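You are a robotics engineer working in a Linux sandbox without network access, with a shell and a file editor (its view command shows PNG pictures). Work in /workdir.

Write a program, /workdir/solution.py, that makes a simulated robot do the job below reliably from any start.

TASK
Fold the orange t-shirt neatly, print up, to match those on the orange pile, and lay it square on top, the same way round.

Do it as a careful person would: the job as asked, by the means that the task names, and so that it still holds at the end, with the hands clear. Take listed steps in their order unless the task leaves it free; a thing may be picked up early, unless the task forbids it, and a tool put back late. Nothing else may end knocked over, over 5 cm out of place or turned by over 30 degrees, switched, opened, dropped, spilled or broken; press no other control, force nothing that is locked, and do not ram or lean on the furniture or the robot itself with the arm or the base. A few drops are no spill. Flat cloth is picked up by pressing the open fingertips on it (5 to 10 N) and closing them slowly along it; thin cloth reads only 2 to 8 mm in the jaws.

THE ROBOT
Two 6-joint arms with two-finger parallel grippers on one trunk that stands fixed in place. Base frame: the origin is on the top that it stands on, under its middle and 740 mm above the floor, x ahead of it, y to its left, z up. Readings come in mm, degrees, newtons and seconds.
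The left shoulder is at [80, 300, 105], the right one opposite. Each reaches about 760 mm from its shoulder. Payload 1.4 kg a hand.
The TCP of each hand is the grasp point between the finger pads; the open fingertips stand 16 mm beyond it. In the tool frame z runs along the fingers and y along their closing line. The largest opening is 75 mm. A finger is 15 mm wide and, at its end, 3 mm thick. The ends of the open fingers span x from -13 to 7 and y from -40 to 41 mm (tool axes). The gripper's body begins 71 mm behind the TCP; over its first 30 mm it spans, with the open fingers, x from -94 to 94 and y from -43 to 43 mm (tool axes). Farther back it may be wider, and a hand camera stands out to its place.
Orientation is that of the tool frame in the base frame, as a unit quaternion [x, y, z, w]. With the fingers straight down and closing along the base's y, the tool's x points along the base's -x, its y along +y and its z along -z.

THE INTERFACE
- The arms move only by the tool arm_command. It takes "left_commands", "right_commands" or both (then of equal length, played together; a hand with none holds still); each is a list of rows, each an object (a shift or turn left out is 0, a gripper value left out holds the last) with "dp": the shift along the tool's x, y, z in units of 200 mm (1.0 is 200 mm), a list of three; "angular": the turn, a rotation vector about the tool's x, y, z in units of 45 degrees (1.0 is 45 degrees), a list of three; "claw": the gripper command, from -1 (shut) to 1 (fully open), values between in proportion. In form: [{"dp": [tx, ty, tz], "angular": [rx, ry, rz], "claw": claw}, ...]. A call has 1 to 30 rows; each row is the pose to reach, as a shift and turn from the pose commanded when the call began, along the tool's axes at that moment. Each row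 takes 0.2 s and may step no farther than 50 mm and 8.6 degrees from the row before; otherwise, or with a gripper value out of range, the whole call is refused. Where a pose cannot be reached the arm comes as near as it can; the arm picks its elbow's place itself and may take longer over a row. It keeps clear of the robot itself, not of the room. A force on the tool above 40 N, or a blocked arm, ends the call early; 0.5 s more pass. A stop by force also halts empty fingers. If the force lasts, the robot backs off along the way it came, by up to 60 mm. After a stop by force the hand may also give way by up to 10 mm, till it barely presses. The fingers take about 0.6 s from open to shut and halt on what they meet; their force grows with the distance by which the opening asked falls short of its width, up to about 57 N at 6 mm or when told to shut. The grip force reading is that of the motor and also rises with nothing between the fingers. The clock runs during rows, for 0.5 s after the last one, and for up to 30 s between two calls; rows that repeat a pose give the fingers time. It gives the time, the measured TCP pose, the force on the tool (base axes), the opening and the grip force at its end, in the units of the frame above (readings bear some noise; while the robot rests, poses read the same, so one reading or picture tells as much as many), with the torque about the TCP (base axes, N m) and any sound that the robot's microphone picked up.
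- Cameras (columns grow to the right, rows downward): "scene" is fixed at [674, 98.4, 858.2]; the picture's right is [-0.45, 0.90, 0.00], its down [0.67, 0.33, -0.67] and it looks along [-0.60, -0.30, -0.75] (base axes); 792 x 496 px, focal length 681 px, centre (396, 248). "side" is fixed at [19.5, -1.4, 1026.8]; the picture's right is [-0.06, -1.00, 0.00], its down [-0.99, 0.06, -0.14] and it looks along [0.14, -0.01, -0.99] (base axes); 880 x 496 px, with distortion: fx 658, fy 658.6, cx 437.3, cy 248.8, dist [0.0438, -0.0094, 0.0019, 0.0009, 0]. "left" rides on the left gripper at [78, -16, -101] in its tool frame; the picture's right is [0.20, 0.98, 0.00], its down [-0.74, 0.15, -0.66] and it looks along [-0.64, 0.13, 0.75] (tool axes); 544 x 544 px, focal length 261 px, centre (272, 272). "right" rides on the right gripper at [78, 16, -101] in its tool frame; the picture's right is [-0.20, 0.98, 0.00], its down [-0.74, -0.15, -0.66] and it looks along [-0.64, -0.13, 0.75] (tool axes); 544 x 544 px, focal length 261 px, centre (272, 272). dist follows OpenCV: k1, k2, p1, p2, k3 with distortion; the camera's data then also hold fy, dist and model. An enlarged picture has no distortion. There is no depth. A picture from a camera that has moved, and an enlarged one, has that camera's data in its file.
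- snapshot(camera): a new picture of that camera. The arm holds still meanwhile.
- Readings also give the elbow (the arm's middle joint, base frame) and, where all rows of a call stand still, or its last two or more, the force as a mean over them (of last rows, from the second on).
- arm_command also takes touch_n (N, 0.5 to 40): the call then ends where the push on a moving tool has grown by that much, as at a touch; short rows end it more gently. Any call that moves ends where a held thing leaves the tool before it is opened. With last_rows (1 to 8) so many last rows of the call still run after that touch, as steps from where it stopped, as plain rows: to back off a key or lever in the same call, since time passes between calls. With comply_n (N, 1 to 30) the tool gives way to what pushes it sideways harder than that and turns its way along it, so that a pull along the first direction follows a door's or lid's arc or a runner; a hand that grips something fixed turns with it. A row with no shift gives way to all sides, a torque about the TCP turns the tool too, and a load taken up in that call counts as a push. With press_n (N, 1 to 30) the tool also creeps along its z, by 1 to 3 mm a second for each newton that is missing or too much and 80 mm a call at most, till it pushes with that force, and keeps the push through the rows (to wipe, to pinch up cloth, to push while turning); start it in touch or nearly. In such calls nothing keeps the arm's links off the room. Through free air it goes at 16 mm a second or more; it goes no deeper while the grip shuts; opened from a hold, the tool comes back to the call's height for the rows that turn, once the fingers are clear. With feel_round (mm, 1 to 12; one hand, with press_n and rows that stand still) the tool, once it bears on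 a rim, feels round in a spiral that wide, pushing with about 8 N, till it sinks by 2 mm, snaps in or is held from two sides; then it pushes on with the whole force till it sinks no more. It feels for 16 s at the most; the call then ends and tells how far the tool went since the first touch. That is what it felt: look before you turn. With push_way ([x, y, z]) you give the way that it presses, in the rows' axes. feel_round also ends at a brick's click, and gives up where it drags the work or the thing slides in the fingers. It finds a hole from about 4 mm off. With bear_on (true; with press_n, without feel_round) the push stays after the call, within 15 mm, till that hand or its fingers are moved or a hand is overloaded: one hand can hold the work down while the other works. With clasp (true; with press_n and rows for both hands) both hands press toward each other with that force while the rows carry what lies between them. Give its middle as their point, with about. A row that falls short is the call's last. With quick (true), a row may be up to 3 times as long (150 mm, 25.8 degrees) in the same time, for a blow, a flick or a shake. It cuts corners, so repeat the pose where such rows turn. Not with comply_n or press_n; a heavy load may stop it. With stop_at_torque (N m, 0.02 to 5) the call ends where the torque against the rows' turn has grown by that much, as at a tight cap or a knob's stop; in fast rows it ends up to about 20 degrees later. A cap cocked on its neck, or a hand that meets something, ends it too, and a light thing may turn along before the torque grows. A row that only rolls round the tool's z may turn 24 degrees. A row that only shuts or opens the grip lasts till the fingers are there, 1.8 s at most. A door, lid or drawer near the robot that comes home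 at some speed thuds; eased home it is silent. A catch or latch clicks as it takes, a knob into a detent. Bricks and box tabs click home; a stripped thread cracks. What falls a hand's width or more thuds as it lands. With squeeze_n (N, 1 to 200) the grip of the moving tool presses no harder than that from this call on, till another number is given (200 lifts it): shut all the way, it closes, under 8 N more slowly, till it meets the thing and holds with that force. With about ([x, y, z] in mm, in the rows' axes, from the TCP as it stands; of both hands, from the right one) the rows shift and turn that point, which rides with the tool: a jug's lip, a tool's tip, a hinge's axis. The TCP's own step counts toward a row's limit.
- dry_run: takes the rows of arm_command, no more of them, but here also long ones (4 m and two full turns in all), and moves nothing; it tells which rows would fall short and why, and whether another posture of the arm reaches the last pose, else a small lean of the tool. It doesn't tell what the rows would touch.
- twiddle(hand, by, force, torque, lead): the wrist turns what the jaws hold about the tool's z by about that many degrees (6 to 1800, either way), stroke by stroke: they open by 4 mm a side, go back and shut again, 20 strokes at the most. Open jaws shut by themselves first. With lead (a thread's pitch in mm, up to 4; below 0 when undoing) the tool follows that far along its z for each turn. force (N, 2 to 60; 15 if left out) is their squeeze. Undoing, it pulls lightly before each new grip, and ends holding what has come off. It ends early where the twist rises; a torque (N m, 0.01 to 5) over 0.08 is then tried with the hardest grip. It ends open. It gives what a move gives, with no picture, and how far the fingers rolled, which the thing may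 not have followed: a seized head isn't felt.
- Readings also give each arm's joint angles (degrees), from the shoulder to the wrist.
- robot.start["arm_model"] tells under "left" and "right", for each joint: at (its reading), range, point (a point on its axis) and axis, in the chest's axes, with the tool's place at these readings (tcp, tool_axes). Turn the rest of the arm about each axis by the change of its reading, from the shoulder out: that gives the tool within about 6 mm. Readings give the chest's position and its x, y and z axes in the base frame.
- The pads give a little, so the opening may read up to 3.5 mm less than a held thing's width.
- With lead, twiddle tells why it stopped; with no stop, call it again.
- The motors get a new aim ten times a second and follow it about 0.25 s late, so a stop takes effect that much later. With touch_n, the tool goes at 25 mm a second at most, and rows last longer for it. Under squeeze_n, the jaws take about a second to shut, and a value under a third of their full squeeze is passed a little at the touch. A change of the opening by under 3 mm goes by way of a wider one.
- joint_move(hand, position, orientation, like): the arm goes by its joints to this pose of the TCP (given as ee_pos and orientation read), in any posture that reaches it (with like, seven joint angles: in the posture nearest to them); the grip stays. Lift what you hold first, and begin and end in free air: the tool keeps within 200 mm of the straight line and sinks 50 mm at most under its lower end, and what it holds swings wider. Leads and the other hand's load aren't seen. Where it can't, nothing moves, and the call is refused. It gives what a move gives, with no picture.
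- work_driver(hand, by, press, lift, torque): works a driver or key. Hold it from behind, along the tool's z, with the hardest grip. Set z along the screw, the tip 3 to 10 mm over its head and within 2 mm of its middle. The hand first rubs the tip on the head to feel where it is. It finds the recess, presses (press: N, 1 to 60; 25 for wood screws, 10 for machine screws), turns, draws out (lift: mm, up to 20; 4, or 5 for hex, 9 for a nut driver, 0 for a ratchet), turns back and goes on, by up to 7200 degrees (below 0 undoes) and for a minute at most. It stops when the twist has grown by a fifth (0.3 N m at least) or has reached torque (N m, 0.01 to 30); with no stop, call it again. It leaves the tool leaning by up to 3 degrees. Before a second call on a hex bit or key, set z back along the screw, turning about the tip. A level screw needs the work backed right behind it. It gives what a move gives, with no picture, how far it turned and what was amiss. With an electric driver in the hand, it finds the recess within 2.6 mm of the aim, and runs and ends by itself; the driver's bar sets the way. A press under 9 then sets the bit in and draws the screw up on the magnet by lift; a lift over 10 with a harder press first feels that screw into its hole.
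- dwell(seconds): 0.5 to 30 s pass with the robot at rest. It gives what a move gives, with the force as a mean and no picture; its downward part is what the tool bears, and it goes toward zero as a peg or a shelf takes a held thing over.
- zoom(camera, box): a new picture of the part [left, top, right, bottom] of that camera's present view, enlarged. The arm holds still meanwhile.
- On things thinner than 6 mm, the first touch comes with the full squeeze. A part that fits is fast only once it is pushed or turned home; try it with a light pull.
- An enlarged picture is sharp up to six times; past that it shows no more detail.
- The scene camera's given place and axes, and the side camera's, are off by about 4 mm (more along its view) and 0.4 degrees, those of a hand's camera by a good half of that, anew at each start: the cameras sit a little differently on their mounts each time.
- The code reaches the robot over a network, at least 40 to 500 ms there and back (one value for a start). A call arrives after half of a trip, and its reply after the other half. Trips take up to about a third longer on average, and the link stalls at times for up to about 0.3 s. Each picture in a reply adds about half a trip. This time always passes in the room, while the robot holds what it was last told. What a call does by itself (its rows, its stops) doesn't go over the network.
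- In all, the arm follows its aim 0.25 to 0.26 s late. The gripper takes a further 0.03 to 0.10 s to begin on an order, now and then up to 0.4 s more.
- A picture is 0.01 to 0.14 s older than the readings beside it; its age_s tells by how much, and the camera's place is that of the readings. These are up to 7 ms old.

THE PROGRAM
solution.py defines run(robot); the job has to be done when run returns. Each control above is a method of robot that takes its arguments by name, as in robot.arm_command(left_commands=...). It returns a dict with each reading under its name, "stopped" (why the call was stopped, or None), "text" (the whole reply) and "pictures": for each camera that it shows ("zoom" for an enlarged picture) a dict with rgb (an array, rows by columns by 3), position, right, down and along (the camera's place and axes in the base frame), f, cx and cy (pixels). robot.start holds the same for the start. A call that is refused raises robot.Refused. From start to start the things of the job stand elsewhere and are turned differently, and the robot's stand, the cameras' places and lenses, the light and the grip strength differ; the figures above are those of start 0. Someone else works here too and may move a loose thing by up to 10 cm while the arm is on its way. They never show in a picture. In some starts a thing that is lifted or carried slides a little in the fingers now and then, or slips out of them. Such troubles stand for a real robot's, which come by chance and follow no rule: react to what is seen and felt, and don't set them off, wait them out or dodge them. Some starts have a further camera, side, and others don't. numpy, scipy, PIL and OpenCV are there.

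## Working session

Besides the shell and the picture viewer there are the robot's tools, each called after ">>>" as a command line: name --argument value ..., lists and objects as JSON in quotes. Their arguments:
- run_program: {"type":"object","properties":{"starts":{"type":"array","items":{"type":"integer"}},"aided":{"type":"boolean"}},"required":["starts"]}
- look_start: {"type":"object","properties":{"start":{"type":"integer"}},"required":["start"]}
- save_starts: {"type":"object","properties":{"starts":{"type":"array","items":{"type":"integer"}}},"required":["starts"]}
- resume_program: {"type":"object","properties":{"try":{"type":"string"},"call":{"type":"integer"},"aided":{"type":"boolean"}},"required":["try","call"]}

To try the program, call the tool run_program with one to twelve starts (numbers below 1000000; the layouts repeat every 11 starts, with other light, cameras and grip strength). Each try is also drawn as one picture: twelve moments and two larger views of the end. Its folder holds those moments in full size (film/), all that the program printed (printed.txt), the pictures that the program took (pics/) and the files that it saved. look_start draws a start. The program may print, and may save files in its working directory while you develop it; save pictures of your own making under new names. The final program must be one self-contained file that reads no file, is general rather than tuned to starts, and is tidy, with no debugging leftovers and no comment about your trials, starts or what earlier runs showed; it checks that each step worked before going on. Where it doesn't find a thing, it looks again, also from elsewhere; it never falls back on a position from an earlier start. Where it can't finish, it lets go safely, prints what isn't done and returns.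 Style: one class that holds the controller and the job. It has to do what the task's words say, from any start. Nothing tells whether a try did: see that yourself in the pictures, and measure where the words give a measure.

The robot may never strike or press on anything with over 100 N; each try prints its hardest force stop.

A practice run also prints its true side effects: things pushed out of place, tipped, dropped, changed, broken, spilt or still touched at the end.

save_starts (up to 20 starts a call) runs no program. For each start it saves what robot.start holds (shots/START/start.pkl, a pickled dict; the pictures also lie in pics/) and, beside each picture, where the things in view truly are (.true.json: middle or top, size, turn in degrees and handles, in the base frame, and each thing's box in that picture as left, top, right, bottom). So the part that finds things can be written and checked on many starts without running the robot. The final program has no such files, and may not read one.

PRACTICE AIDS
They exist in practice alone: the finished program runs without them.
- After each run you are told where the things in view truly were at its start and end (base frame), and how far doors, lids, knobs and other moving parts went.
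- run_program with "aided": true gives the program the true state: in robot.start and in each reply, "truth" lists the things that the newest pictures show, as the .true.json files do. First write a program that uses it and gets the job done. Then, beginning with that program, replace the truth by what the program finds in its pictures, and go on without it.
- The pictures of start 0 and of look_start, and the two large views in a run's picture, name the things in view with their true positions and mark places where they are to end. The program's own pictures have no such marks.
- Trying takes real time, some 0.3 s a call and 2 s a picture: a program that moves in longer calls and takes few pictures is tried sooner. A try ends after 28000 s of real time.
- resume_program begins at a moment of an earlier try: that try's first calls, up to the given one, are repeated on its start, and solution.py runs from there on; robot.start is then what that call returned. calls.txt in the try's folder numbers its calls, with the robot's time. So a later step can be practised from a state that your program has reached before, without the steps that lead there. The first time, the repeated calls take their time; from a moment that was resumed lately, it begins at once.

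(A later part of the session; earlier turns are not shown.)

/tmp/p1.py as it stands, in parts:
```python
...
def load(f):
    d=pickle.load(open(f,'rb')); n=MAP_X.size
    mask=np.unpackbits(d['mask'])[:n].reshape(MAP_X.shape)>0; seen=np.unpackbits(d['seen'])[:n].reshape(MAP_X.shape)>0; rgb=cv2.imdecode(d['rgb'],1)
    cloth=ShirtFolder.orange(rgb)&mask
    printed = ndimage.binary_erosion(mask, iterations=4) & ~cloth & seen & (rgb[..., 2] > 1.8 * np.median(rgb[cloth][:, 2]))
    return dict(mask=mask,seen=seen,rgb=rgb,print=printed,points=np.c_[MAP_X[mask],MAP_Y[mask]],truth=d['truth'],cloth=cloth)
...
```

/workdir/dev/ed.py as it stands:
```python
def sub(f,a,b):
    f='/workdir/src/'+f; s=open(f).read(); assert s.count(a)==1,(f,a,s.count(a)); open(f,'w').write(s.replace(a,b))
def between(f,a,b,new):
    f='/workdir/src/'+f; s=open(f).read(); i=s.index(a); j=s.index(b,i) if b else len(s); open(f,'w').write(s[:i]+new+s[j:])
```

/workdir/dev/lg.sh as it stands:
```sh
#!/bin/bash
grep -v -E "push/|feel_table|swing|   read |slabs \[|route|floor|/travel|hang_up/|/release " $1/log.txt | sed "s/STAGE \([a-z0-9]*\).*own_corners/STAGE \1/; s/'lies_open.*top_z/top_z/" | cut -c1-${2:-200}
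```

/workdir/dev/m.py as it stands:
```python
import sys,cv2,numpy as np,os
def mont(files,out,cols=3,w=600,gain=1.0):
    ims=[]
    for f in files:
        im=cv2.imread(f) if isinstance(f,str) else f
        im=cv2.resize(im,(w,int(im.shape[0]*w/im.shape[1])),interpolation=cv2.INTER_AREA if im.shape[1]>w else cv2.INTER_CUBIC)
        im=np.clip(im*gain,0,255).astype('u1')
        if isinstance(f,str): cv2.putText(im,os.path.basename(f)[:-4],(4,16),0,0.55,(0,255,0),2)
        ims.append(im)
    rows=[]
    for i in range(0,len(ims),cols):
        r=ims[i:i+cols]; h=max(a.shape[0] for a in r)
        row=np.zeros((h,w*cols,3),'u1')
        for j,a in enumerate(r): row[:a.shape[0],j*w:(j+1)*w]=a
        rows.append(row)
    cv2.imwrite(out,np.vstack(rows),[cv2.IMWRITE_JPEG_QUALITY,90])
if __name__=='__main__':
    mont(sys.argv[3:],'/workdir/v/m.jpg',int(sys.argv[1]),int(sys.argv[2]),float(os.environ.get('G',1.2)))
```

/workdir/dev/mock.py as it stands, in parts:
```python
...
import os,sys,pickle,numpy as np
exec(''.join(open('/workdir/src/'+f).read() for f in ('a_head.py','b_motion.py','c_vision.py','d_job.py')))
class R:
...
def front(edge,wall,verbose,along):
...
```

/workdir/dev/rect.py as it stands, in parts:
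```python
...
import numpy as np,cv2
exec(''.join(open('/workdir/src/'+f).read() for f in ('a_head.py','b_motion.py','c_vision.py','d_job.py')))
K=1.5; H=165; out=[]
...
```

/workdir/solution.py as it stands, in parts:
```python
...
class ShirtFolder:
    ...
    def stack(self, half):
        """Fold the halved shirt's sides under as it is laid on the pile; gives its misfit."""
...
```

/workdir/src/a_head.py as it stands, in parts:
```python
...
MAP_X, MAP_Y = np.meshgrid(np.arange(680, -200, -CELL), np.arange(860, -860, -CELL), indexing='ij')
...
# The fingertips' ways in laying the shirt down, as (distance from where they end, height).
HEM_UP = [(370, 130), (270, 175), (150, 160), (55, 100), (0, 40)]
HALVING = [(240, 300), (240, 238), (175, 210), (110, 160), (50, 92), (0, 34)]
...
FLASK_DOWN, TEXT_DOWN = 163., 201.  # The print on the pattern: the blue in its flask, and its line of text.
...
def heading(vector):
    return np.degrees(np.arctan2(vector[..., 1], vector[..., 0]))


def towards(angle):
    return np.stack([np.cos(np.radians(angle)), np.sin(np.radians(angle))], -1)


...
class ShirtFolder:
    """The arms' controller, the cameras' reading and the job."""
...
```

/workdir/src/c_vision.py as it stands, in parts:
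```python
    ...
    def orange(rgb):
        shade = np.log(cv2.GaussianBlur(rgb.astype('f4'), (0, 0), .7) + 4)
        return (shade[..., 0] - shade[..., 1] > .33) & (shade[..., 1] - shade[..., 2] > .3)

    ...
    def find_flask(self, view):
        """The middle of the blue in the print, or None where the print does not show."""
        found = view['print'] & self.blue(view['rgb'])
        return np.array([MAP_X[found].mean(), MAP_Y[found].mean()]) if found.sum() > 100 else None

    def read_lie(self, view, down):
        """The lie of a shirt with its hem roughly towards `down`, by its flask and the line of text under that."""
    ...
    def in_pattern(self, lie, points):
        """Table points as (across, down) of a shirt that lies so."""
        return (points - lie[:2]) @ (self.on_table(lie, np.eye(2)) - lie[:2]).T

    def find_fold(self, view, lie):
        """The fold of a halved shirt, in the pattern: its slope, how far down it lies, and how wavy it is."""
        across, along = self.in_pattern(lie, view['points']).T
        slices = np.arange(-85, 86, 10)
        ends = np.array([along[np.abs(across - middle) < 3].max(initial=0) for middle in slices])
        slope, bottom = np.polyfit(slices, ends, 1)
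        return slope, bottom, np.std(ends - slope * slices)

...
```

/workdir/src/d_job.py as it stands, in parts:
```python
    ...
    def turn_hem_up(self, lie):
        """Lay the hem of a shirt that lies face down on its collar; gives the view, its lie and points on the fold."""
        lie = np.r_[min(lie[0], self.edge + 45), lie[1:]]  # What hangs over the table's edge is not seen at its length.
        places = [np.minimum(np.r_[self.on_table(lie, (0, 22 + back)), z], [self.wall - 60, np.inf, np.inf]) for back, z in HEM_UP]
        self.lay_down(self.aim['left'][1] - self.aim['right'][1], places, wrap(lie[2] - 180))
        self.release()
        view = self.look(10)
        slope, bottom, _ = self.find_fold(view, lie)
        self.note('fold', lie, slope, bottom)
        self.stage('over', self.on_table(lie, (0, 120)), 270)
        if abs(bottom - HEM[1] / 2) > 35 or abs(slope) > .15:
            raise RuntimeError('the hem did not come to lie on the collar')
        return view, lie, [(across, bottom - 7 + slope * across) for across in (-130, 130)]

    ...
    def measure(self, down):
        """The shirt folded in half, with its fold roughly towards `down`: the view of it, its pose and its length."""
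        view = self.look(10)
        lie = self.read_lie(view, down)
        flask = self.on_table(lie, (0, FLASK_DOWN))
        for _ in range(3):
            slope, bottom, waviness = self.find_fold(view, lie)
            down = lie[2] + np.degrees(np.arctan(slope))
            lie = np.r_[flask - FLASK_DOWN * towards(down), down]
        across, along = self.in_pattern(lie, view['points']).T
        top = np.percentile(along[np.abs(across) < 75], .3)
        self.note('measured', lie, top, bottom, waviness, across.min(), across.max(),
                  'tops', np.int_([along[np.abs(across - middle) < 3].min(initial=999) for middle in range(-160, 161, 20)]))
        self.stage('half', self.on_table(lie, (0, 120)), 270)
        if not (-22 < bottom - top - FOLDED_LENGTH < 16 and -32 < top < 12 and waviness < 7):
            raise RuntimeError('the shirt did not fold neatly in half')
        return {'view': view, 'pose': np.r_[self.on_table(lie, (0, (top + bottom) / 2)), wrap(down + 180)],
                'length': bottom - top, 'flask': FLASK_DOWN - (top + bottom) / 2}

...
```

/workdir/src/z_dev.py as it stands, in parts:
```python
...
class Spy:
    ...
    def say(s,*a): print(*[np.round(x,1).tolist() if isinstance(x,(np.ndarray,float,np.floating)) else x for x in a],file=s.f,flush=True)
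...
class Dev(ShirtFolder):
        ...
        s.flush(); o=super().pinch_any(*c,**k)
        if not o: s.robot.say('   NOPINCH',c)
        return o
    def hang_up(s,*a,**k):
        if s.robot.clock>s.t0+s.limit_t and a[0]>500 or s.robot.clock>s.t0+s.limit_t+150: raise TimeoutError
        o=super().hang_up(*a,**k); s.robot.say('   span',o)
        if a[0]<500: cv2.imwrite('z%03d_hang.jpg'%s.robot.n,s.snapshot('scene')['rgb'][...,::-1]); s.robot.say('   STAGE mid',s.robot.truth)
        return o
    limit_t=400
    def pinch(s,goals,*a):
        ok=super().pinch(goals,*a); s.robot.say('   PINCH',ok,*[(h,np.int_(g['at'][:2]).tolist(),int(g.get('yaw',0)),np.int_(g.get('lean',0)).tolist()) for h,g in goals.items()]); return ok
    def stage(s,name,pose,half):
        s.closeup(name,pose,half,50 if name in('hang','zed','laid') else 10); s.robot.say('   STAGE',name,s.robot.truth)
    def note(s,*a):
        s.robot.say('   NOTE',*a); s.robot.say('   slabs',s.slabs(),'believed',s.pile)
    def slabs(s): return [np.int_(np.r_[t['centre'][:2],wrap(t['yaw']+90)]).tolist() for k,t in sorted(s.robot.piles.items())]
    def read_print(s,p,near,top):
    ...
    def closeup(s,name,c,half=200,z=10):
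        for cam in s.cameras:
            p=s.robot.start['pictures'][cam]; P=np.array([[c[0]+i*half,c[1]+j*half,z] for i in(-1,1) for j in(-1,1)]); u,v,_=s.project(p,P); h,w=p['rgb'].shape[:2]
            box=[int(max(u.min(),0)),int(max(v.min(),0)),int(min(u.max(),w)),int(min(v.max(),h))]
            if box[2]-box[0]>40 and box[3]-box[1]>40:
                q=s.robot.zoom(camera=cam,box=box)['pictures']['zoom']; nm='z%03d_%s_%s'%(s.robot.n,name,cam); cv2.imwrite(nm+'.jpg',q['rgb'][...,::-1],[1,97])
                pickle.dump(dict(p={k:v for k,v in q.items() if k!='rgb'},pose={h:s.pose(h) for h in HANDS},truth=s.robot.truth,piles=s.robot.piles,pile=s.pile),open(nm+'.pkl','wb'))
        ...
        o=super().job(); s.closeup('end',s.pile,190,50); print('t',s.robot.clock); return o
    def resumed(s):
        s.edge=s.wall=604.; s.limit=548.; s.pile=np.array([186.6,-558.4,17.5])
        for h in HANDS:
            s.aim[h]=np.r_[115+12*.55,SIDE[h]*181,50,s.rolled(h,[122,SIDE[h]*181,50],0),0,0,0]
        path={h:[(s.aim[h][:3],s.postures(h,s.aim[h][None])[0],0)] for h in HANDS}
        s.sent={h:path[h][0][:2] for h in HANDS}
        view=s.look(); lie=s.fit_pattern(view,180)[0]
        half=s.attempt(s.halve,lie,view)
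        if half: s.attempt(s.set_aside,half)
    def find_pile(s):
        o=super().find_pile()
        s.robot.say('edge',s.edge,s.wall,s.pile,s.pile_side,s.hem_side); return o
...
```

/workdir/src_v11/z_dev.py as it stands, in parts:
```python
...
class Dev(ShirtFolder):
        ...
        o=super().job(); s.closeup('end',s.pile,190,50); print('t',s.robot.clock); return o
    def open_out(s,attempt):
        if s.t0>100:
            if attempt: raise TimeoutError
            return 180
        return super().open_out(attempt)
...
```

View /workdir/v/m.jpg

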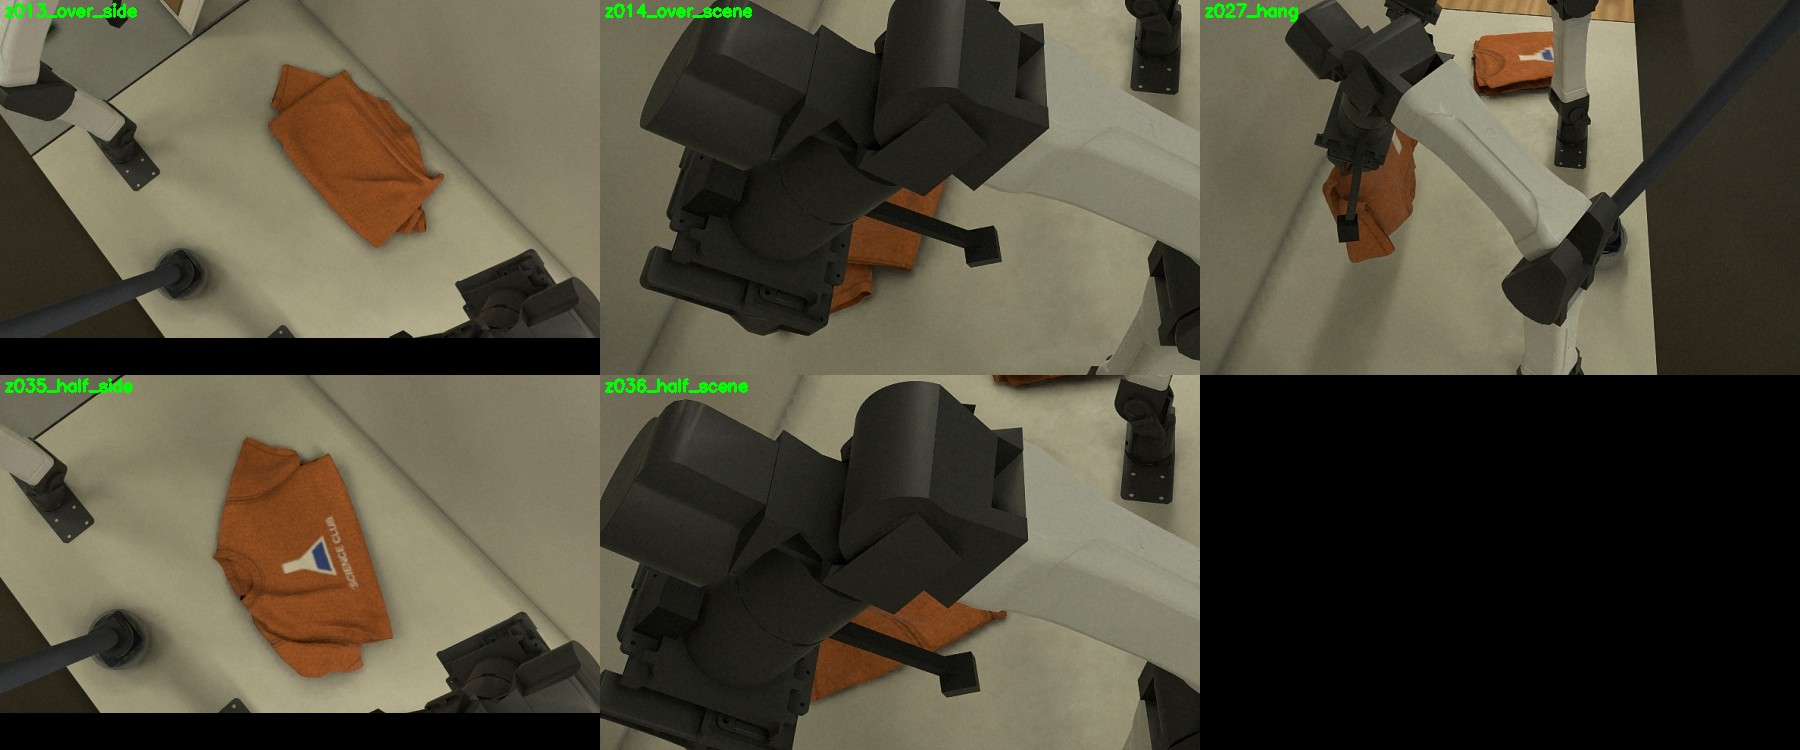

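```bash
cd /workdir && cat > /tmp/e2.py <<'EOF'
exec(open('dev/ed.py').read())
sub('a_head.py',"HEM_UP = [(370, 130), (270, 175), (150, 160), (55, 100), (0, 40)]","HEM_UP = [(385, 130), (305, 200), (225, 228), (165, 200), (103, 150), (47, 88), (0, 36)]")
sub('d_job.py',"(0, 22 + back)","(0, 6 + back)")
EOF
python3 /tmp/e2.py && cat src/{a_head,b_motion,c_vision,d_job,z_dev}.py > solution.py && ONLY="0 1 6" DOWN="0" FRONT=1 python3 dev/mockx.py 2>&1 | grep -E "==|ERR|aside|gap [0-9] "
```

```text
== 0 (450, inf, (205, 520, 180)) 0
  aside [ 343. -162.   90.] [ 172. -282.] [448. -38.]
== 1 (550, 550, (106, -549, 30)) 0
  aside [350. 158.  90.] [180.  38.] [456. 282.]
== 6 (600, 600, (207, -536, 16)) 0
  aside [350. 158.  90.] [180.  38.] [456. 282.]
```

>>> resume_program --try "033_start28" --call 71 --aided true

```text
start 28: the program ran to its end; ended at 224 s after 69 calls; force stops 0; side effects: none; picture: runs/035_start28/film.png
truly, at the start (base frame, mm): orange t-shirt middle [213.0, -55.0, 30.0], its own corners (two of the hem, then the upper outer ends) [[132.0, -50.0, 2.0], [207.0, -85.0, 4.0], [218.0, -141.0, 1.0], [141.0, 22.0, 1.0]], the middle of its top edge [315.0, -59.0, 9.0], 18% lying open; folded orange t-shirt middle [217.0, -523.0, 10.0], turned -77.0 degrees; folded orange t-shirt middle [207.0, -536.0, 31.0], turned -74.0 degrees
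truly, at the end (base frame, mm): orange t-shirt middle [340.0, 137.0, 13.0], its own corners (two of the hem, then the upper outer ends) [[275.0, 215.0, 2.0], [363.0, 220.0, 4.0], [370.0, 197.0, 1.0], [265.0, 167.0, 1.0]], the middle of its top edge [360.0, 271.0, 2.0], 36% lying open; folded orange t-shirt middle [207.0, -536.0, 31.0], turned -74.0 degrees; folded orange t-shirt middle [217.0, -523.0, 10.0], turned -77.0 degrees
Trouble 218: set_aside the shirt did not fold neatly in half
The shirt lies folded on its pile.
```

```bash
cd /workdir && bash dev/lg.sh runs/035_start28 220; python3 dev/m.py 3 600 runs/035_start28/z*side.jpg runs/035_start28/v*measure.png
```

```text
   T [[144, -172, 44], [135, 163, 44], [449, 218, 4], [383, -245, 6]] [540, -43, 4] 0.8 50.0
   look resumed area 149116 print 0
   fit 180 [547.0, -23.3, 178.6] 33.1 14.1 31.4
#7 turn_hem_up/lay_down 18 t=133/21 l[533, 144, 31] F[4, -4, 0] w2.2 r[525, -187, 32] F[6, 3, 1] w3.9 
   T [[564, -186, 6], [572, 129, 10], [463, 219, 3], [429, -249, 6]] [570, -35, 4] 0.5 32.0
   look turn_hem_up area 87620 print 0
   NOTE fold [547.0, -23.3, 178.6] 0.0 214.8
   STAGE over': [[564.0, -186.0, 6.0], [572.0, 129.0, 10.0], [463.0, 219.0, 3.0], [429.0, -249.0, 6.0]], 'lies_open': 0.49, 'neck': [570.0, -35.0, 4.0]}
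   aim left [-8.7, 9.8]
   aim right [-4.9, -17.0]
#21 pinch/pinch 17 t=160/93 l[349, 108, 53] F[0, 0, -2] w3.7 r[342, -137, 54] F[0, 0, -3] w3.1 
   PINCH None ('left', [349, 104], -91, [0, -9]) ('right', [342, -135], 88, [0, 14])
   span 297.8
   STAGE mid': [[435.0, -148.0, 95.0], [422.0, 112.0, 113.0], [331.0, 153.0, 165.0], [368.0, -197.0, 126.0]], 'lies_open': 0.13, 'neck': [364.0, -17.0, 79.0]}
#27 halve/lay_down 17 t=170/144 l[472, 15, 37] F[-8, 3, -3] w3.6 r[358, -238, 40] F[0, 2, 0] w2.7 
   T [[206, -173, 2], [329, 71, 2], [358, 84, 32], [242, -235, 1]] [211, -34, 2] 0.5 37.0
   look measure area 88276 print 1174
   NOTE measured [224.6, -47.2, -26.5] -23.5 233.0 0.4 -218.1 195.2 tops [13, 12, 2, -5, -13, -27, -21, -18, -19, -20, -27, -16, -7, 3, 11, 19, 30]
   STAGE half': [[206.0, -173.0, 2.0], [329.0, 71.0, 2.0], [358.0, 84.0, 32.0], [242.0, -235.0, 1.0]], 'lies_open': 0.49, 'neck': [211.0, -34.0, 2.0]}
   aim left [-4.0, 13.7]
   aim right [-2.7, 1.9]
#41 pinch/pinch 16 t=189/183 l[282, 25, 33] F[1, 1, -3] w3.9 r[457, -50, 40] F[-6, -4, -1] w3.2 
   PINCH None ('left', [279, 25], -26, [35, -17]) ('right', [460, -53], -26, [13, -6])
   NOTE hold {'line': array([362.9501944 ,  -4.44102627, 153.51471087]), 'side': -1, 'left': {'along': np.float64(85.87741388636358), 'spare': np.float64(1.1615640421206384), 'error': array([  9.68759294, -10.47508167]),
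#42 set_aside/fold_sides 30 t=197/217 l[266, 213, 391] F[0, -2, 4] w3.7 r[298, 17, 388] F[3, 4, 7] w3.2 
#43 set_aside/fold_sides 2 t=198/221 l[281, 246, 395] F[1, -4, 4] w3.6 r[280, 45, 396] F[-1, -2, -7] w3.2 
   STAGE hang': [[345.0, 228.0, 137.0], [294.0, 233.0, 287.0], [333.0, 201.0, 234.0], [273.0, 179.0, 35.0]], 'lies_open': 0.1, 'neck': [280.0, 275.0, 299.0]}
#46 fold_sides/follow 2 t=200/229 l[263, 250, 360] F[0, -3, 3] w3.6 r[267, 52, 368] F[1, 2, 3] w3.2 
#47 fold_sides/follow 3 t=201/234 l[226, 247, 317] F[1, 0, 3] w3.6 r[225, 55, 306] F[3, 5, 5] w3.2 
#48 fold_sides/follow 2 t=202/238 l[211, 244, 271] F[1, 0, 2] w3.6 r[221, 53, 290] F[0, 1, 1] w3.2 
#49 fold_sides/follow 5 t=204/244 l[278, 249, 212] F[0, -3, 2] w3.6 r[278, 53, 212] F[0, 2, 1] w3.2 
#50 fold_sides/follow 4 t=205/250 l[346, 246, 147] F[1, -3, 2] w3.6 r[347, 50, 140] F[-3, 0, -1] w3.1 
#51 fold_sides/follow 4 t=207/256 l[397, 249, 76] F[-4, -4, -1] w3.6 r[403, 51, 81] F[-7, -2, -2] w3.1 
#52 fold_sides/follow 3 t=208/262 l[433, 248, 38] F[-7, -2, 0] w3.6 r[434, 52, 42] F[-6, -3, 0] w3.1 
#53 fold_sides/follow 1 t=209/266 l[437, 248, 39] F[-4, 0, 0] w3.6 r[436, 53, 40] F[-5, -1, 1] w3.1 
   STAGE lay': [[275.0, 215.0, 2.0], [365.0, 222.0, 6.0], [370.0, 197.0, 1.0], [265.0, 167.0, 1.0]], 'lies_open': 0.34, 'neck': [361.0, 272.0, 2.0]}
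#56 set_aside/fold_sides 7 t=211/277 l[479, 250, 56] F[-7, 0, 0] w44.5 r[481, 51, 63] F[-9, -5, -1] w44.7 
   T [[275, 215, 2], [363, 220, 4], [370, 197, 1], [265, 167, 1]] [360, 271, 2] 0.4 38.0
   look measure area 65332 print 1322
   NOTE measured [345.6, 261.4, 282.0] -18.3 239.8 8.8 -116.5 181.0 tops [999, 999, 999, 3, -4, -6, -3, -4, -9, -15, -24, -16, -13, -9, -2, 6, 13]
   STAGE half': [[275.0, 215.0, 2.0], [363.0, 220.0, 4.0], [370.0, 197.0, 1.0], [265.0, 167.0, 1.0]], 'lies_open': 0.36, 'neck': [360.0, 271.0, 2.0]}
   TROUBLE set_aside the shirt did not fold neatly in half
#64 attempt/recover 3 t=220/285 l[325, 346, 362] F[2, 0, 4] w44.5 
#65 recover/attempt 1 t=220/285 l[325, 346, 362] F[2, 0, 4] w44.5 
#66 attempt/recover 3 t=222/286 r[325, -341, 361] F[2, 0, 5] w44.7 
#67 recover/attempt 1 t=222/287 r[325, -341, 361] F[2, 1, 6] w44.7 
#68 joint_move []
#69 joint_move []
```

View /workdir/v/m.jpg

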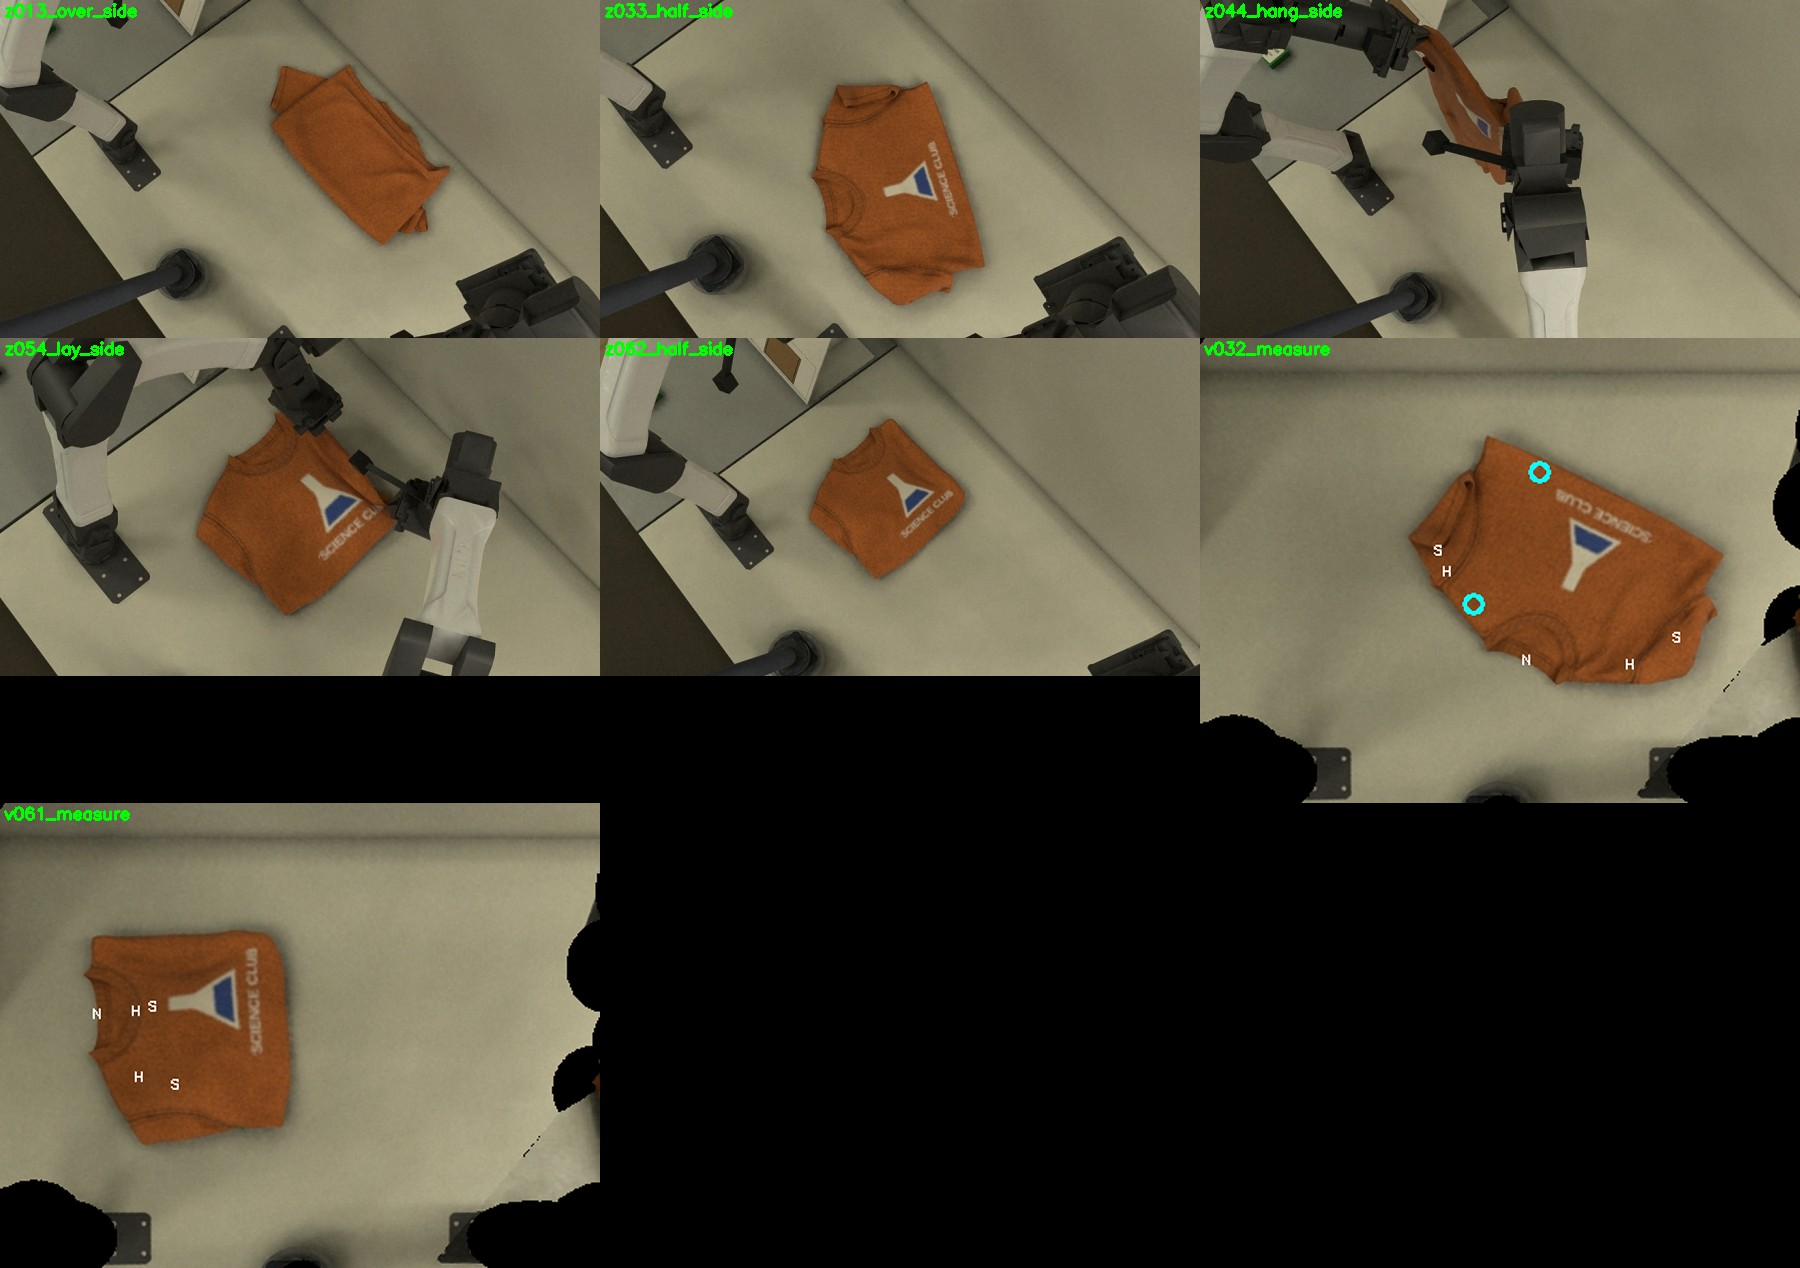

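```bash
cd /workdir && cat > /tmp/e3.py <<'EOF'
exec(open('dev/ed.py').read())
sub('a_head.py',"HEM_UP = [(385, 130), (305, 200), (225, 228), (165, 200), (103, 150), (47, 88), (0, 36)]","HEM_UP = [(385, 130), (305, 205), (210, 247), (160, 215), (103, 158), (47, 92), (0, 36)]")
sub('c_vision.py',"        slices = np.arange(-85, 86, 10)\n","        sides = np.percentile(across[along > np.percentile(along, 99) - 50], [1, 99])\n        slices = np.linspace(*np.clip(sides + [35, -35], -120, 120), 18)\n")
between('z_dev.py',"    def open_out(s,attempt):" if "def open_out(s,attempt)" in open('src/z_dev.py').read() else "    def resumed(s):","    def find_pile(s):",'''    def stack(s,half):
        o=super().stack(half); s.robot.say('   MISFIT',o); print('misfit',round(o,1),'at',int(s.robot.clock))
        return 99 if int(os.getcwd().split('start')[-1])%3==0 else min(o,0)
    cleared=False
    def clear_pile(s):
        o=super().clear_pile(); s.cleared=True; s.robot.say('   CLEARED',o); s.closeup('cleared',(300,0),330,20); return o
    def prepare(s,attempt):
        if s.cleared: raise TimeoutError
        return super().prepare(attempt)
''')
sub('z_dev.py',"    TRIES=1\n","    TRIES=2\n")
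sub('z_dev.py',"limit_t=400","limit_t=430")
EOF
python3 /tmp/e3.py && cat src/{a_head,b_motion,c_vision,d_job,z_dev}.py > solution.py && sed -n '/def job(s)/,$p' src/z_dev.py && cat > /tmp/t.py <<'EOF'
exec(open('/workdir/dev/mock.py').read().split("def front(")[0])
import glob
F=ShirtFolder.__new__(ShirtFolder)
for f in sorted(glob.glob('/workdir/runs/03[345]_*/v*_measure.pkl')):
    q=pickle.load(open(f,'rb')); mask=np.unpackbits(q['mask'])[:MAP_X.size].reshape(MAP_X.shape)>0; seen=np.unpackbits(q['seen'])[:MAP_X.size].reshape(MAP_X.shape)>0
    rgb=cv2.imdecode(q['rgb'],1); cloth=F.orange(rgb)&mask
    v=dict(points=np.c_[MAP_X[mask],MAP_Y[mask]],rgb=rgb); v['print']=ndimage.binary_erosion(mask,iterations=4)&~cloth&seen&(rgb[...,2]>1.8*np.median(rgb[cloth][:,2]))
    fl=F.find_flask(v)
    if fl is None: print(f,'noflask'); continue
    down=heading(fl-np.array(q['truth']['neck'][:2])); lie=F.read_lie(v,down); t=lie[2]
    for _ in range(3):
        s,b,w=F.find_fold(v,lie); d=lie[2]+np.degrees(np.arctan(s)); lie=np.r_[fl-FLASK_DOWN*towards(d),d]
    a,l=F.in_pattern(lie,v['points']).T; top=np.percentile(l[np.abs(a)<75],.3)
    print(f[14:],'neck %.1f text %.1f fold %.1f'%(down,t,lie[2]),'top %.0f bottom %.0f len %.0f wav %.1f'%(top,b,b-top,w))
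EOF
python3 /tmp/t.py
```

```text
    def job(s):
        s.t0=s.robot.start['clock']
        if s.t0>100:
            s.rest_joints={h:[0,25,0,75,80,90,0] for h in HANDS}
            return s.resumed()
        o=super().job(); s.closeup('end',s.pile,190,50); print('t',s.robot.clock); return o
    def stack(s,half):
        o=super().stack(half); s.robot.say('   MISFIT',o); print('misfit',round(o,1),'at',int(s.robot.clock))
        return 99 if int(os.getcwd().split('start')[-1])%3==0 else min(o,0)
    cleared=False
    def clear_pile(s):
        o=super().clear_pile(); s.cleared=True; s.robot.say('   CLEARED',o); s.closeup('cleared',(300,0),330,20); return o
    def prepare(s,attempt):
        if s.cleared: raise TimeoutError
        return super().prepare(attempt)
    def find_pile(s):
        o=super().find_pile()
        s.robot.say('edge',s.edge,s.wall,s.pile,s.pile_side,s.hem_side); return o
def run(robot):
    spy=Spy(robot)
    if 'left' not in (robot.start.get('pictures') or {}) or 'scene' not in robot.start['pictures']:
        spy.start=dict(robot.start); spy.start['pictures']={c:spy.snapshot(camera=c)['pictures'][c] for c in('side','scene','left','right')}
    try: Dev(spy).run()
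    except TimeoutError: print('out of time')
    except Exception: print(traceback.format_exc()[-700:])
033_start18/v112_measure.pkl neck -147.1 text -154.1 fold -153.0 top -18 bottom 230 len 248 wav 2.1
033_start18/v141_measure.pkl neck -87.7 text -92.9 fold -96.7 top -18 bottom 234 len 251 wav 6.2
033_start18/v194_measure.pkl neck -87.7 text -93.2 fold -96.8 top -18 bottom 234 len 252 wav 6.1
033_start22/v162_measure.pkl neck -156.6 text -154.3 fold -155.9 top -15 bottom 232 len 247 wav 1.1
033_start22/v190_measure.pkl neck -88.7 text -88.2 fold -86.1 top -11 bottom 243 len 254 wav 1.0
033_start22/v243_measure.pkl neck -88.7 text -88.0 fold -86.1 top -11 bottom 243 len 255 wav 0.9
033_start24/v072_measure.pkl neck -154.0 text -154.5 fold -158.1 top -22 bottom 230 len 252 wav 1.7
033_start24/v100_measure.pkl neck -81.6 text -83.1 fold -86.3 top -13 bottom 239 len 252 wav 2.5
033_start24/v167_measure.pkl neck -81.6 text -83.1 fold -86.4 top -13 bottom 239 len 252 wav 2.4
033_start25/v168_measure.pkl neck 2.8 text 5.3 fold -26.3 top -17 bottom 248 len 265 wav 0.4
033_start26/v070_measure.pkl neck -154.9 text -150.6 fold -153.3 top -16 bottom 234 len 250 wav 1.7
033_start26/v099_measure.pkl neck -96.6 text -91.4 fold -91.8 top -15 bottom 250 len 265 wav 3.0
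033_start26/v174_measure.pkl neck -156.9 text -155.9 fold -155.2 top -20 bottom 226 len 246 wav 1.9
033_start26/v203_measure.pkl neck -98.8 text -97.6 fold -94.7 top -17 bottom 231 len 248 wav 1.5
033_start26/v255_measure.pkl neck -98.8 text -97.8 fold -94.7 top -17 bottom 231 len 248 wav 1.5
033_start30/v110_measure.pkl neck -148.1 text -157.6 fold -156.1 top -15 bottom 222 len 237 wav 2.3
033_start30/v139_measure.pkl neck -81.9 text -86.9 fold -82.3 top -14 bottom 233 len 248 wav 3.3
033_start30/v206_measure.pkl neck -81.8 text -86.8 fold -82.4 top -14 bottom 233 len 248 wav 3.2
033_start32/v159_measure.pkl neck -19.0 text -27.0 fold -22.2 top -21 bottom 254 len 275 wav 1.6
034_start28/v034_measure.pkl neck -22.9 text -24.2 fold -26.1 top -16 bottom 248 len 264 wav 0.8
035_start28/v032_measure.pkl neck -28.3 text -26.8 fold -26.5 top -24 bottom 233 len 256 wav 0.9
035_start28/v061_measure.pkl neck -83.4 text -87.1 fold -85.8 top -14 bottom 244 len 258 wav 0.9
```

```bash
cd /workdir && sed -i 's/and waviness < 7):/and waviness < 8):/' src/d_job.py && cat src/{a_head,b_motion,c_vision,d_job,z_dev}.py > solution.py && python3 -c "import ast;ast.parse(open('solution.py').read())" && ONLY="7" DOWN="180 0" python3 dev/mockx.py 2>&1 | grep -E "==|ERR|stack|back"
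```

```text
== 7 (600, 600, (240, -520, -1)) 180
  stack 32.990119606160874 [ 319.5 -118.5   -1. ]
  back True [ 240.3 -520.1   -1. ] 262
== 7 (600, 600, (240, -520, -1)) 0
  stack 32.990119606160874 [ 319.5 -118.5   -1. ]
  back True [ 240.3 -520.1   -1. ] 267
```

>>> run_program --starts '[33,34,35,36,37,38,39,40,41,42,43,44]' --aided true

```text
start 33: the program ran to its end; ended at 471 s after 245 calls; force stops 0; side effects: club tee is still touched; picture: runs/036_start33/film.png
truly, at the start (base frame, mm): orange t-shirt middle [146.0, 12.0, 30.0], its own corners (two of the hem, then the upper outer ends) [[224.0, -6.0, 2.0], [156.0, 41.0, 4.0], [154.0, 98.0, 1.0], [205.0, -75.0, 1.0]], the middle of its top edge [46.0, 32.0, 9.0], 18% lying open; folded orange t-shirt middle [205.0, 520.0, 31.0], turned 90.0 degrees; folded orange t-shirt middle [196.0, 516.0, 10.0], turned 88.0 degrees
truly, at the end (base frame, mm): orange t-shirt middle [272.0, 48.0, 24.0], its own corners (two of the hem, then the upper outer ends) [[313.0, -211.0, 43.0], [290.0, -29.0, 18.0], [336.0, 286.0, 57.0], [352.0, -80.0, 1.0]], the middle of its top edge [332.0, 103.0, 2.0], 31% lying open; folded orange t-shirt middle [205.0, 520.0, 31.0], turned 90.0 degrees; folded orange t-shirt middle [196.0, 516.0, 10.0], turned 88.0 degrees
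Trouble 183: prepare the print does not show
Trouble 428: prepare a move ended early (it fell short)
out of time

start 34: the program ran to its end; ended at 497 s after 241 calls; force stops 0; side effects: club tee is still touched; picture: runs/036_start34/film.png
truly, at the start (base frame, mm): orange t-shirt middle [162.0, -102.0, 30.0], its own corners (two of the hem, then the upper outer ends) [[82.0, -91.0, 2.0], [154.0, -132.0, 4.0], [160.0, -189.0, 1.0], [96.0, -20.0, 1.0]], the middle of its top edge [263.0, -115.0, 9.0], 18% lying open; folded orange t-shirt middle [112.0, -540.0, 10.0], turned -63.0 degrees; folded orange t-shirt middle [106.0, -549.0, 31.0], turned -60.0 degrees
truly, at the end (base frame, mm): orange t-shirt middle [300.0, -33.0, 21.0], its own corners (two of the hem, then the upper outer ends) [[338.0, -42.0, 1.0], [257.0, 169.0, 48.0], [250.0, 182.0, 32.0], [303.0, -289.0, 54.0]], the middle of its top edge [226.0, -79.0, 4.0], 36% lying open; folded orange t-shirt middle [112.0, -540.0, 10.0], turned -63.0 degrees; folded orange t-shirt middle [106.0, -549.0, 31.0], turned -60.0 degrees
Trouble 175: prepare a move ended early (stopped in row 3 (left hand): the arm was blocked (forearm on something outside)
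Trouble 424: prepare a move ended early (stopped in row 3 (left hand): the arm was blocked (forearm on something outside)
out of time

start 35: the program ran to its end; ended at 593 s after 310 calls; force stops 0; side effects: none; picture: runs/036_start35/film.png
truly, at the start (base frame, mm): orange t-shirt middle [183.0, -132.0, 30.0], its own corners (two of the hem, then the upper outer ends) [[120.0, -82.0, 2.0], [161.0, -153.0, 4.0], [137.0, -205.0, 1.0], [168.0, -28.0, 1.0]], the middle of its top edge [264.0, -194.0, 9.0], 18% lying open; folded orange t-shirt middle [134.0, -554.0, 10.0], turned -89.0 degrees; folded orange t-shirt middle [123.0, -561.0, 31.0], turned -87.0 degrees
truly, at the end (base frame, mm): orange t-shirt middle [124.0, -549.0, 55.0], its own corners (two of the hem, then the upper outer ends) [[233.0, -477.0, 43.0], [219.0, -536.0, 43.0], [188.0, -542.0, 42.0], [104.0, -585.0, 56.0]], the middle of its top edge [243.0, -525.0, 45.0], 28% lying open; folded orange t-shirt middle [131.0, -564.0, 31.0], turned -85.0 degrees
misfit 20.3 at 484
t 592.3
The shirt lies folded on its pile.

start 36: the program ran to its end; ended at 533 s after 294 calls; force stops 1, the hardest at 40 N; side effects: none; picture: runs/036_start36/film.png
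truly, at the start (base frame, mm): orange t-shirt middle [195.0, -38.0, 30.0], its own corners (two of the hem, then the upper outer ends) [[123.0, -3.0, 2.0], [179.0, -64.0, 4.0], [167.0, -120.0, 1.0], [158.0, 60.0, 1.0]], the middle of its top edge [288.0, -81.0, 9.0], 17% lying open; folded orange t-shirt middle [202.0, -584.0, 10.0], turned -105.0 degrees; folded orange t-shirt middle [192.0, -582.0, 31.0], turned -103.0 degrees
truly, at the end (base frame, mm): orange t-shirt middle [307.0, 189.0, 39.0], its own corners (two of the hem, then the upper outer ends) [[311.0, 132.0, 50.0], [319.0, 216.0, 1.0], [358.0, 218.0, 1.0], [293.0, 234.0, 1.0]], the middle of its top edge [254.0, 242.0, 40.0], 14% lying open; folded orange t-shirt middle [194.0, -585.0, 31.0], turned -108.0 degrees; folded orange t-shirt middle [197.0, -591.0, 10.0], turned -108.0 degrees
misfit 35.3 at 412
out of time

start 37: the program ran to its end; ended at 431 s after 275 calls; force stops 0; side effects: none; picture: runs/036_start37/film.png
truly, at the start (base frame, mm): orange t-shirt middle [198.0, 67.0, 30.0], its own corners (two of the hem, then the upper outer ends) [[278.0, 77.0, 2.0], [198.0, 98.0, 4.0], [178.0, 151.0, 1.0], [282.0, 4.0, 1.0]], the middle of its top edge [97.0, 53.0, 9.0], 17% lying open; folded orange t-shirt middle [271.0, 509.0, 31.0], turned 92.0 degrees; folded orange t-shirt middle [263.0, 504.0, 10.0], turned 89.0 degrees; flash card pack middle [319.0, -685.0, 9.0], turned 97.0 degrees
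truly, at the end (base frame, mm): orange t-shirt middle [274.0, 476.0, 56.0], its own corners (two of the hem, then the upper outer ends) [[170.0, 381.0, 40.0], [207.0, 459.0, 43.0], [269.0, 443.0, 43.0], [227.0, 492.0, 51.0]], the middle of its top edge [144.0, 474.0, 41.0], 28% lying open; folded orange t-shirt middle [272.0, 491.0, 31.0], turned 92.0 degrees; folded orange t-shirt middle [266.0, 487.0, 10.0], turned 93.0 degrees
misfit 29.1 at 357
t 430.5
The shirt lies folded on its pile.

start 38: the program ran to its end; ended at 736 s after 419 calls; force stops 0; side effects: none; picture: runs/036_start38/film.png
truly, at the start (base frame, mm): orange t-shirt middle [221.0, -67.0, 30.0], its own corners (two of the hem, then the upper outer ends) [[142.0, -79.0, 2.0], [222.0, -98.0, 4.0], [244.0, -150.0, 1.0], [135.0, -7.0, 1.0]], the middle of its top edge [322.0, -50.0, 9.0], 18% lying open; folded orange t-shirt middle [193.0, -545.0, 10.0], turned -62.0 degrees; folded orange t-shirt middle [187.0, -554.0, 31.0], turned -59.0 degrees
truly, at the end (base frame, mm): orange t-shirt middle [309.0, 146.0, 35.0], its own corners (two of the hem, then the upper outer ends) [[269.0, 194.0, 57.0], [286.0, 234.0, 10.0], [363.0, -3.0, 18.0], [245.0, 169.0, 13.0]], the middle of its top edge [273.0, 107.0, 10.0], 18% lying open; folded orange t-shirt middle [184.0, -554.0, 31.0], turned -56.0 degrees; folded orange t-shirt middle [185.0, -529.0, 10.0], turned -62.0 degrees
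Trouble 164: prepare a move ended early (it fell short)
Trouble 328: prepare the shirt did not fold neatly in half
Trouble 375: prepare a move ended early (stopped in row 2 (left hand): the arm was blocked (arm near the other arm); the 
Trouble 600: stack the arms cannot pass each other
out of time

start 39: the program ran to its end; ended at 560 s after 323 calls; force stops 1, the hardest at 40 N; side effects: none; picture: runs/036_start39/film.png
truly, at the start (base frame, mm): orange t-shirt middle [213.0, -55.0, 30.0], its own corners (two of the hem, then the upper outer ends) [[132.0, -50.0, 2.0], [207.0, -85.0, 4.0], [218.0, -141.0, 1.0], [141.0, 22.0, 1.0]], the middle of its top edge [315.0, -59.0, 9.0], 18% lying open; folded orange t-shirt middle [217.0, -523.0, 10.0], turned -77.0 degrees; folded orange t-shirt middle [207.0, -536.0, 31.0], turned -74.0 degrees
truly, at the end (base frame, mm): orange t-shirt middle [304.0, 188.0, 39.0], its own corners (two of the hem, then the upper outer ends) [[294.0, 193.0, 5.0], [313.0, 142.0, 2.0], [366.0, 224.0, 1.0], [312.0, 193.0, 1.0]], the middle of its top edge [278.0, 251.0, 37.0], 14% lying open; folded orange t-shirt middle [205.0, -534.0, 31.0], turned -71.0 degrees; folded orange t-shirt middle [212.0, -527.0, 10.0], turned -73.0 degrees
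misfit 16.0 at 423
out of time

start 40: the program ran to its end; ended at 474 s after 244 calls; force stops 0; side effects: club tee is still touched; picture: runs/036_start40/film.png
truly, at the start (base frame, mm): orange t-shirt middle [207.0, -116.0, 30.0], its own corners (two of the hem, then the upper outer ends) [[134.0, -82.0, 2.0], [191.0, -142.0, 4.0], [180.0, -198.0, 1.0], [169.0, -19.0, 1.0]], the middle of its top edge [301.0, -158.0, 9.0], 18% lying open; folded orange t-shirt middle [248.0, -518.0, 10.0], turned -93.0 degrees; folded orange t-shirt middle [240.0, -520.0, 31.0], turned -91.0 degrees
truly, at the end (base frame, mm): orange t-shirt middle [338.0, 109.0, 36.0], its own corners (two of the hem, then the upper outer ends) [[333.0, 284.0, 50.0], [383.0, 94.0, 4.0], [281.0, -121.0, 42.0], [311.0, 285.0, 68.0]], the middle of its top edge [408.0, 70.0, 2.0], 25% lying open; folded orange t-shirt middle [248.0, -518.0, 10.0], turned -93.0 degrees; folded orange t-shirt middle [240.0, -520.0, 31.0], turned -91.0 degrees
Trouble 190: prepare the shirt did not fold neatly in half
Trouble 338: prepare the shirt did not fold neatly in half
out of time

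start 41: the program ran to its end; ended at 524 s after 286 calls; force stops 0; side effects: none; picture: runs/036_start41/film.png
truly, at the start (base frame, mm): orange t-shirt middle [135.0, -49.0, 30.0], its own corners (two of the hem, then the upper outer ends) [[72.0, 1.0, 2.0], [113.0, -70.0, 4.0], [89.0, -122.0, 1.0], [120.0, 55.0, 1.0]], the middle of its top edge [216.0, -111.0, 9.0], 18% lying open; folded orange t-shirt middle [186.0, -492.0, 10.0], turned -76.0 degrees; folded orange t-shirt middle [176.0, -505.0, 31.0], turned -73.0 degrees
truly, at the end (base frame, mm): orange t-shirt middle [167.0, -508.0, 56.0], its own corners (two of the hem, then the upper outer ends) [[244.0, -433.0, 55.0], [276.0, -503.0, 48.0], [233.0, -457.0, 43.0], [181.0, -538.0, 52.0]], the middle of its top edge [280.0, -474.0, 45.0], 28% lying open; folded orange t-shirt middle [170.0, -511.0, 31.0], turned -76.0 degrees; folded orange t-shirt middle [180.0, -498.0, 10.0], turned -76.0 degrees
misfit 20.3 at 425
t 523.3
The shirt lies folded on its pile.

start 42: the program ran to its end; ended at 553 s after 323 calls; force stops 0; side effects: none; picture: runs/036_start42/film.png
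truly, at the start (base frame, mm): orange t-shirt middle [231.0, -126.0, 30.0], its own corners (two of the hem, then the upper outer ends) [[152.0, -138.0, 2.0], [232.0, -157.0, 4.0], [254.0, -209.0, 1.0], [145.0, -66.0, 1.0]], the middle of its top edge [332.0, -109.0, 9.0], 18% lying open; folded orange t-shirt middle [121.0, -565.0, 10.0], turned -113.0 degrees; folded orange t-shirt middle [111.0, -567.0, 31.0], turned -110.0 degrees
truly, at the end (base frame, mm): orange t-shirt middle [300.0, 214.0, 45.0], its own corners (two of the hem, then the upper outer ends) [[290.0, 180.0, 1.0], [324.0, 118.0, 2.0], [375.0, 264.0, 2.0], [341.0, 241.0, 1.0]], the middle of its top edge [244.0, 260.0, 69.0], 14% lying open; folded orange t-shirt middle [119.0, -569.0, 31.0], turned -114.0 degrees
misfit 21.5 at 450
out of time

start 43: the program ran to its end; ended at 558 s after 309 calls; force stops 0; side effects: none; picture: runs/036_start43/film.png
truly, at the start (base frame, mm): orange t-shirt middle [189.0, -148.0, 30.0], its own corners (two of the hem, then the upper outer ends) [[115.0, -117.0, 2.0], [174.0, -175.0, 4.0], [165.0, -232.0, 1.0], [147.0, -52.0, 1.0]], the middle of its top edge [284.0, -187.0, 9.0], 18% lying open; folded orange t-shirt middle [186.0, -527.0, 10.0], turned -62.0 degrees; folded orange t-shirt middle [180.0, -536.0, 31.0], turned -60.0 degrees
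truly, at the end (base frame, mm): orange t-shirt middle [321.0, 177.0, 34.0], its own corners (two of the hem, then the upper outer ends) [[276.0, 216.0, 23.0], [275.0, 218.0, 4.0], [297.0, 186.0, 1.0], [248.0, 206.0, 1.0]], the middle of its top edge [347.0, 264.0, 16.0], 15% lying open; folded orange t-shirt middle [174.0, -546.0, 31.0], turned -71.0 degrees; folded orange t-shirt middle [175.0, -538.0, 10.0], turned -68.0 degrees
Trouble 431: stack the arms cannot pass each other
out of time

start 44: the program ran to its end; ended at 676 s after 344 calls; force stops 0; side effects: none; picture: runs/036_start44/film.png
truly, at the start (base frame, mm): orange t-shirt middle [146.0, 12.0, 30.0], its own corners (two of the hem, then the upper outer ends) [[224.0, -6.0, 2.0], [156.0, 41.0, 4.0], [154.0, 98.0, 1.0], [205.0, -75.0, 1.0]], the middle of its top edge [46.0, 32.0, 9.0], 18% lying open; folded orange t-shirt middle [205.0, 520.0, 31.0], turned 90.0 degrees; folded orange t-shirt middle [196.0, 516.0, 10.0], turned 88.0 degrees
truly, at the end (base frame, mm): orange t-shirt middle [219.0, 504.0, 54.0], its own corners (two of the hem, then the upper outer ends) [[105.0, 425.0, 42.0], [148.0, 495.0, 43.0], [213.0, 492.0, 42.0], [265.0, 487.0, 43.0]], the middle of its top edge [87.0, 500.0, 43.0], 29% lying open; folded orange t-shirt middle [203.0, 525.0, 31.0], turned 87.0 degrees; folded orange t-shirt middle [199.0, 516.0, 10.0], turned 89.0 degrees
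Trouble 116: prepare a move ended early (stopped in row 8 (right hand): the held thing left the tool; the commanded pose 
misfit 23.3 at 577
t 674.4
The shirt lies folded on its pile.
```

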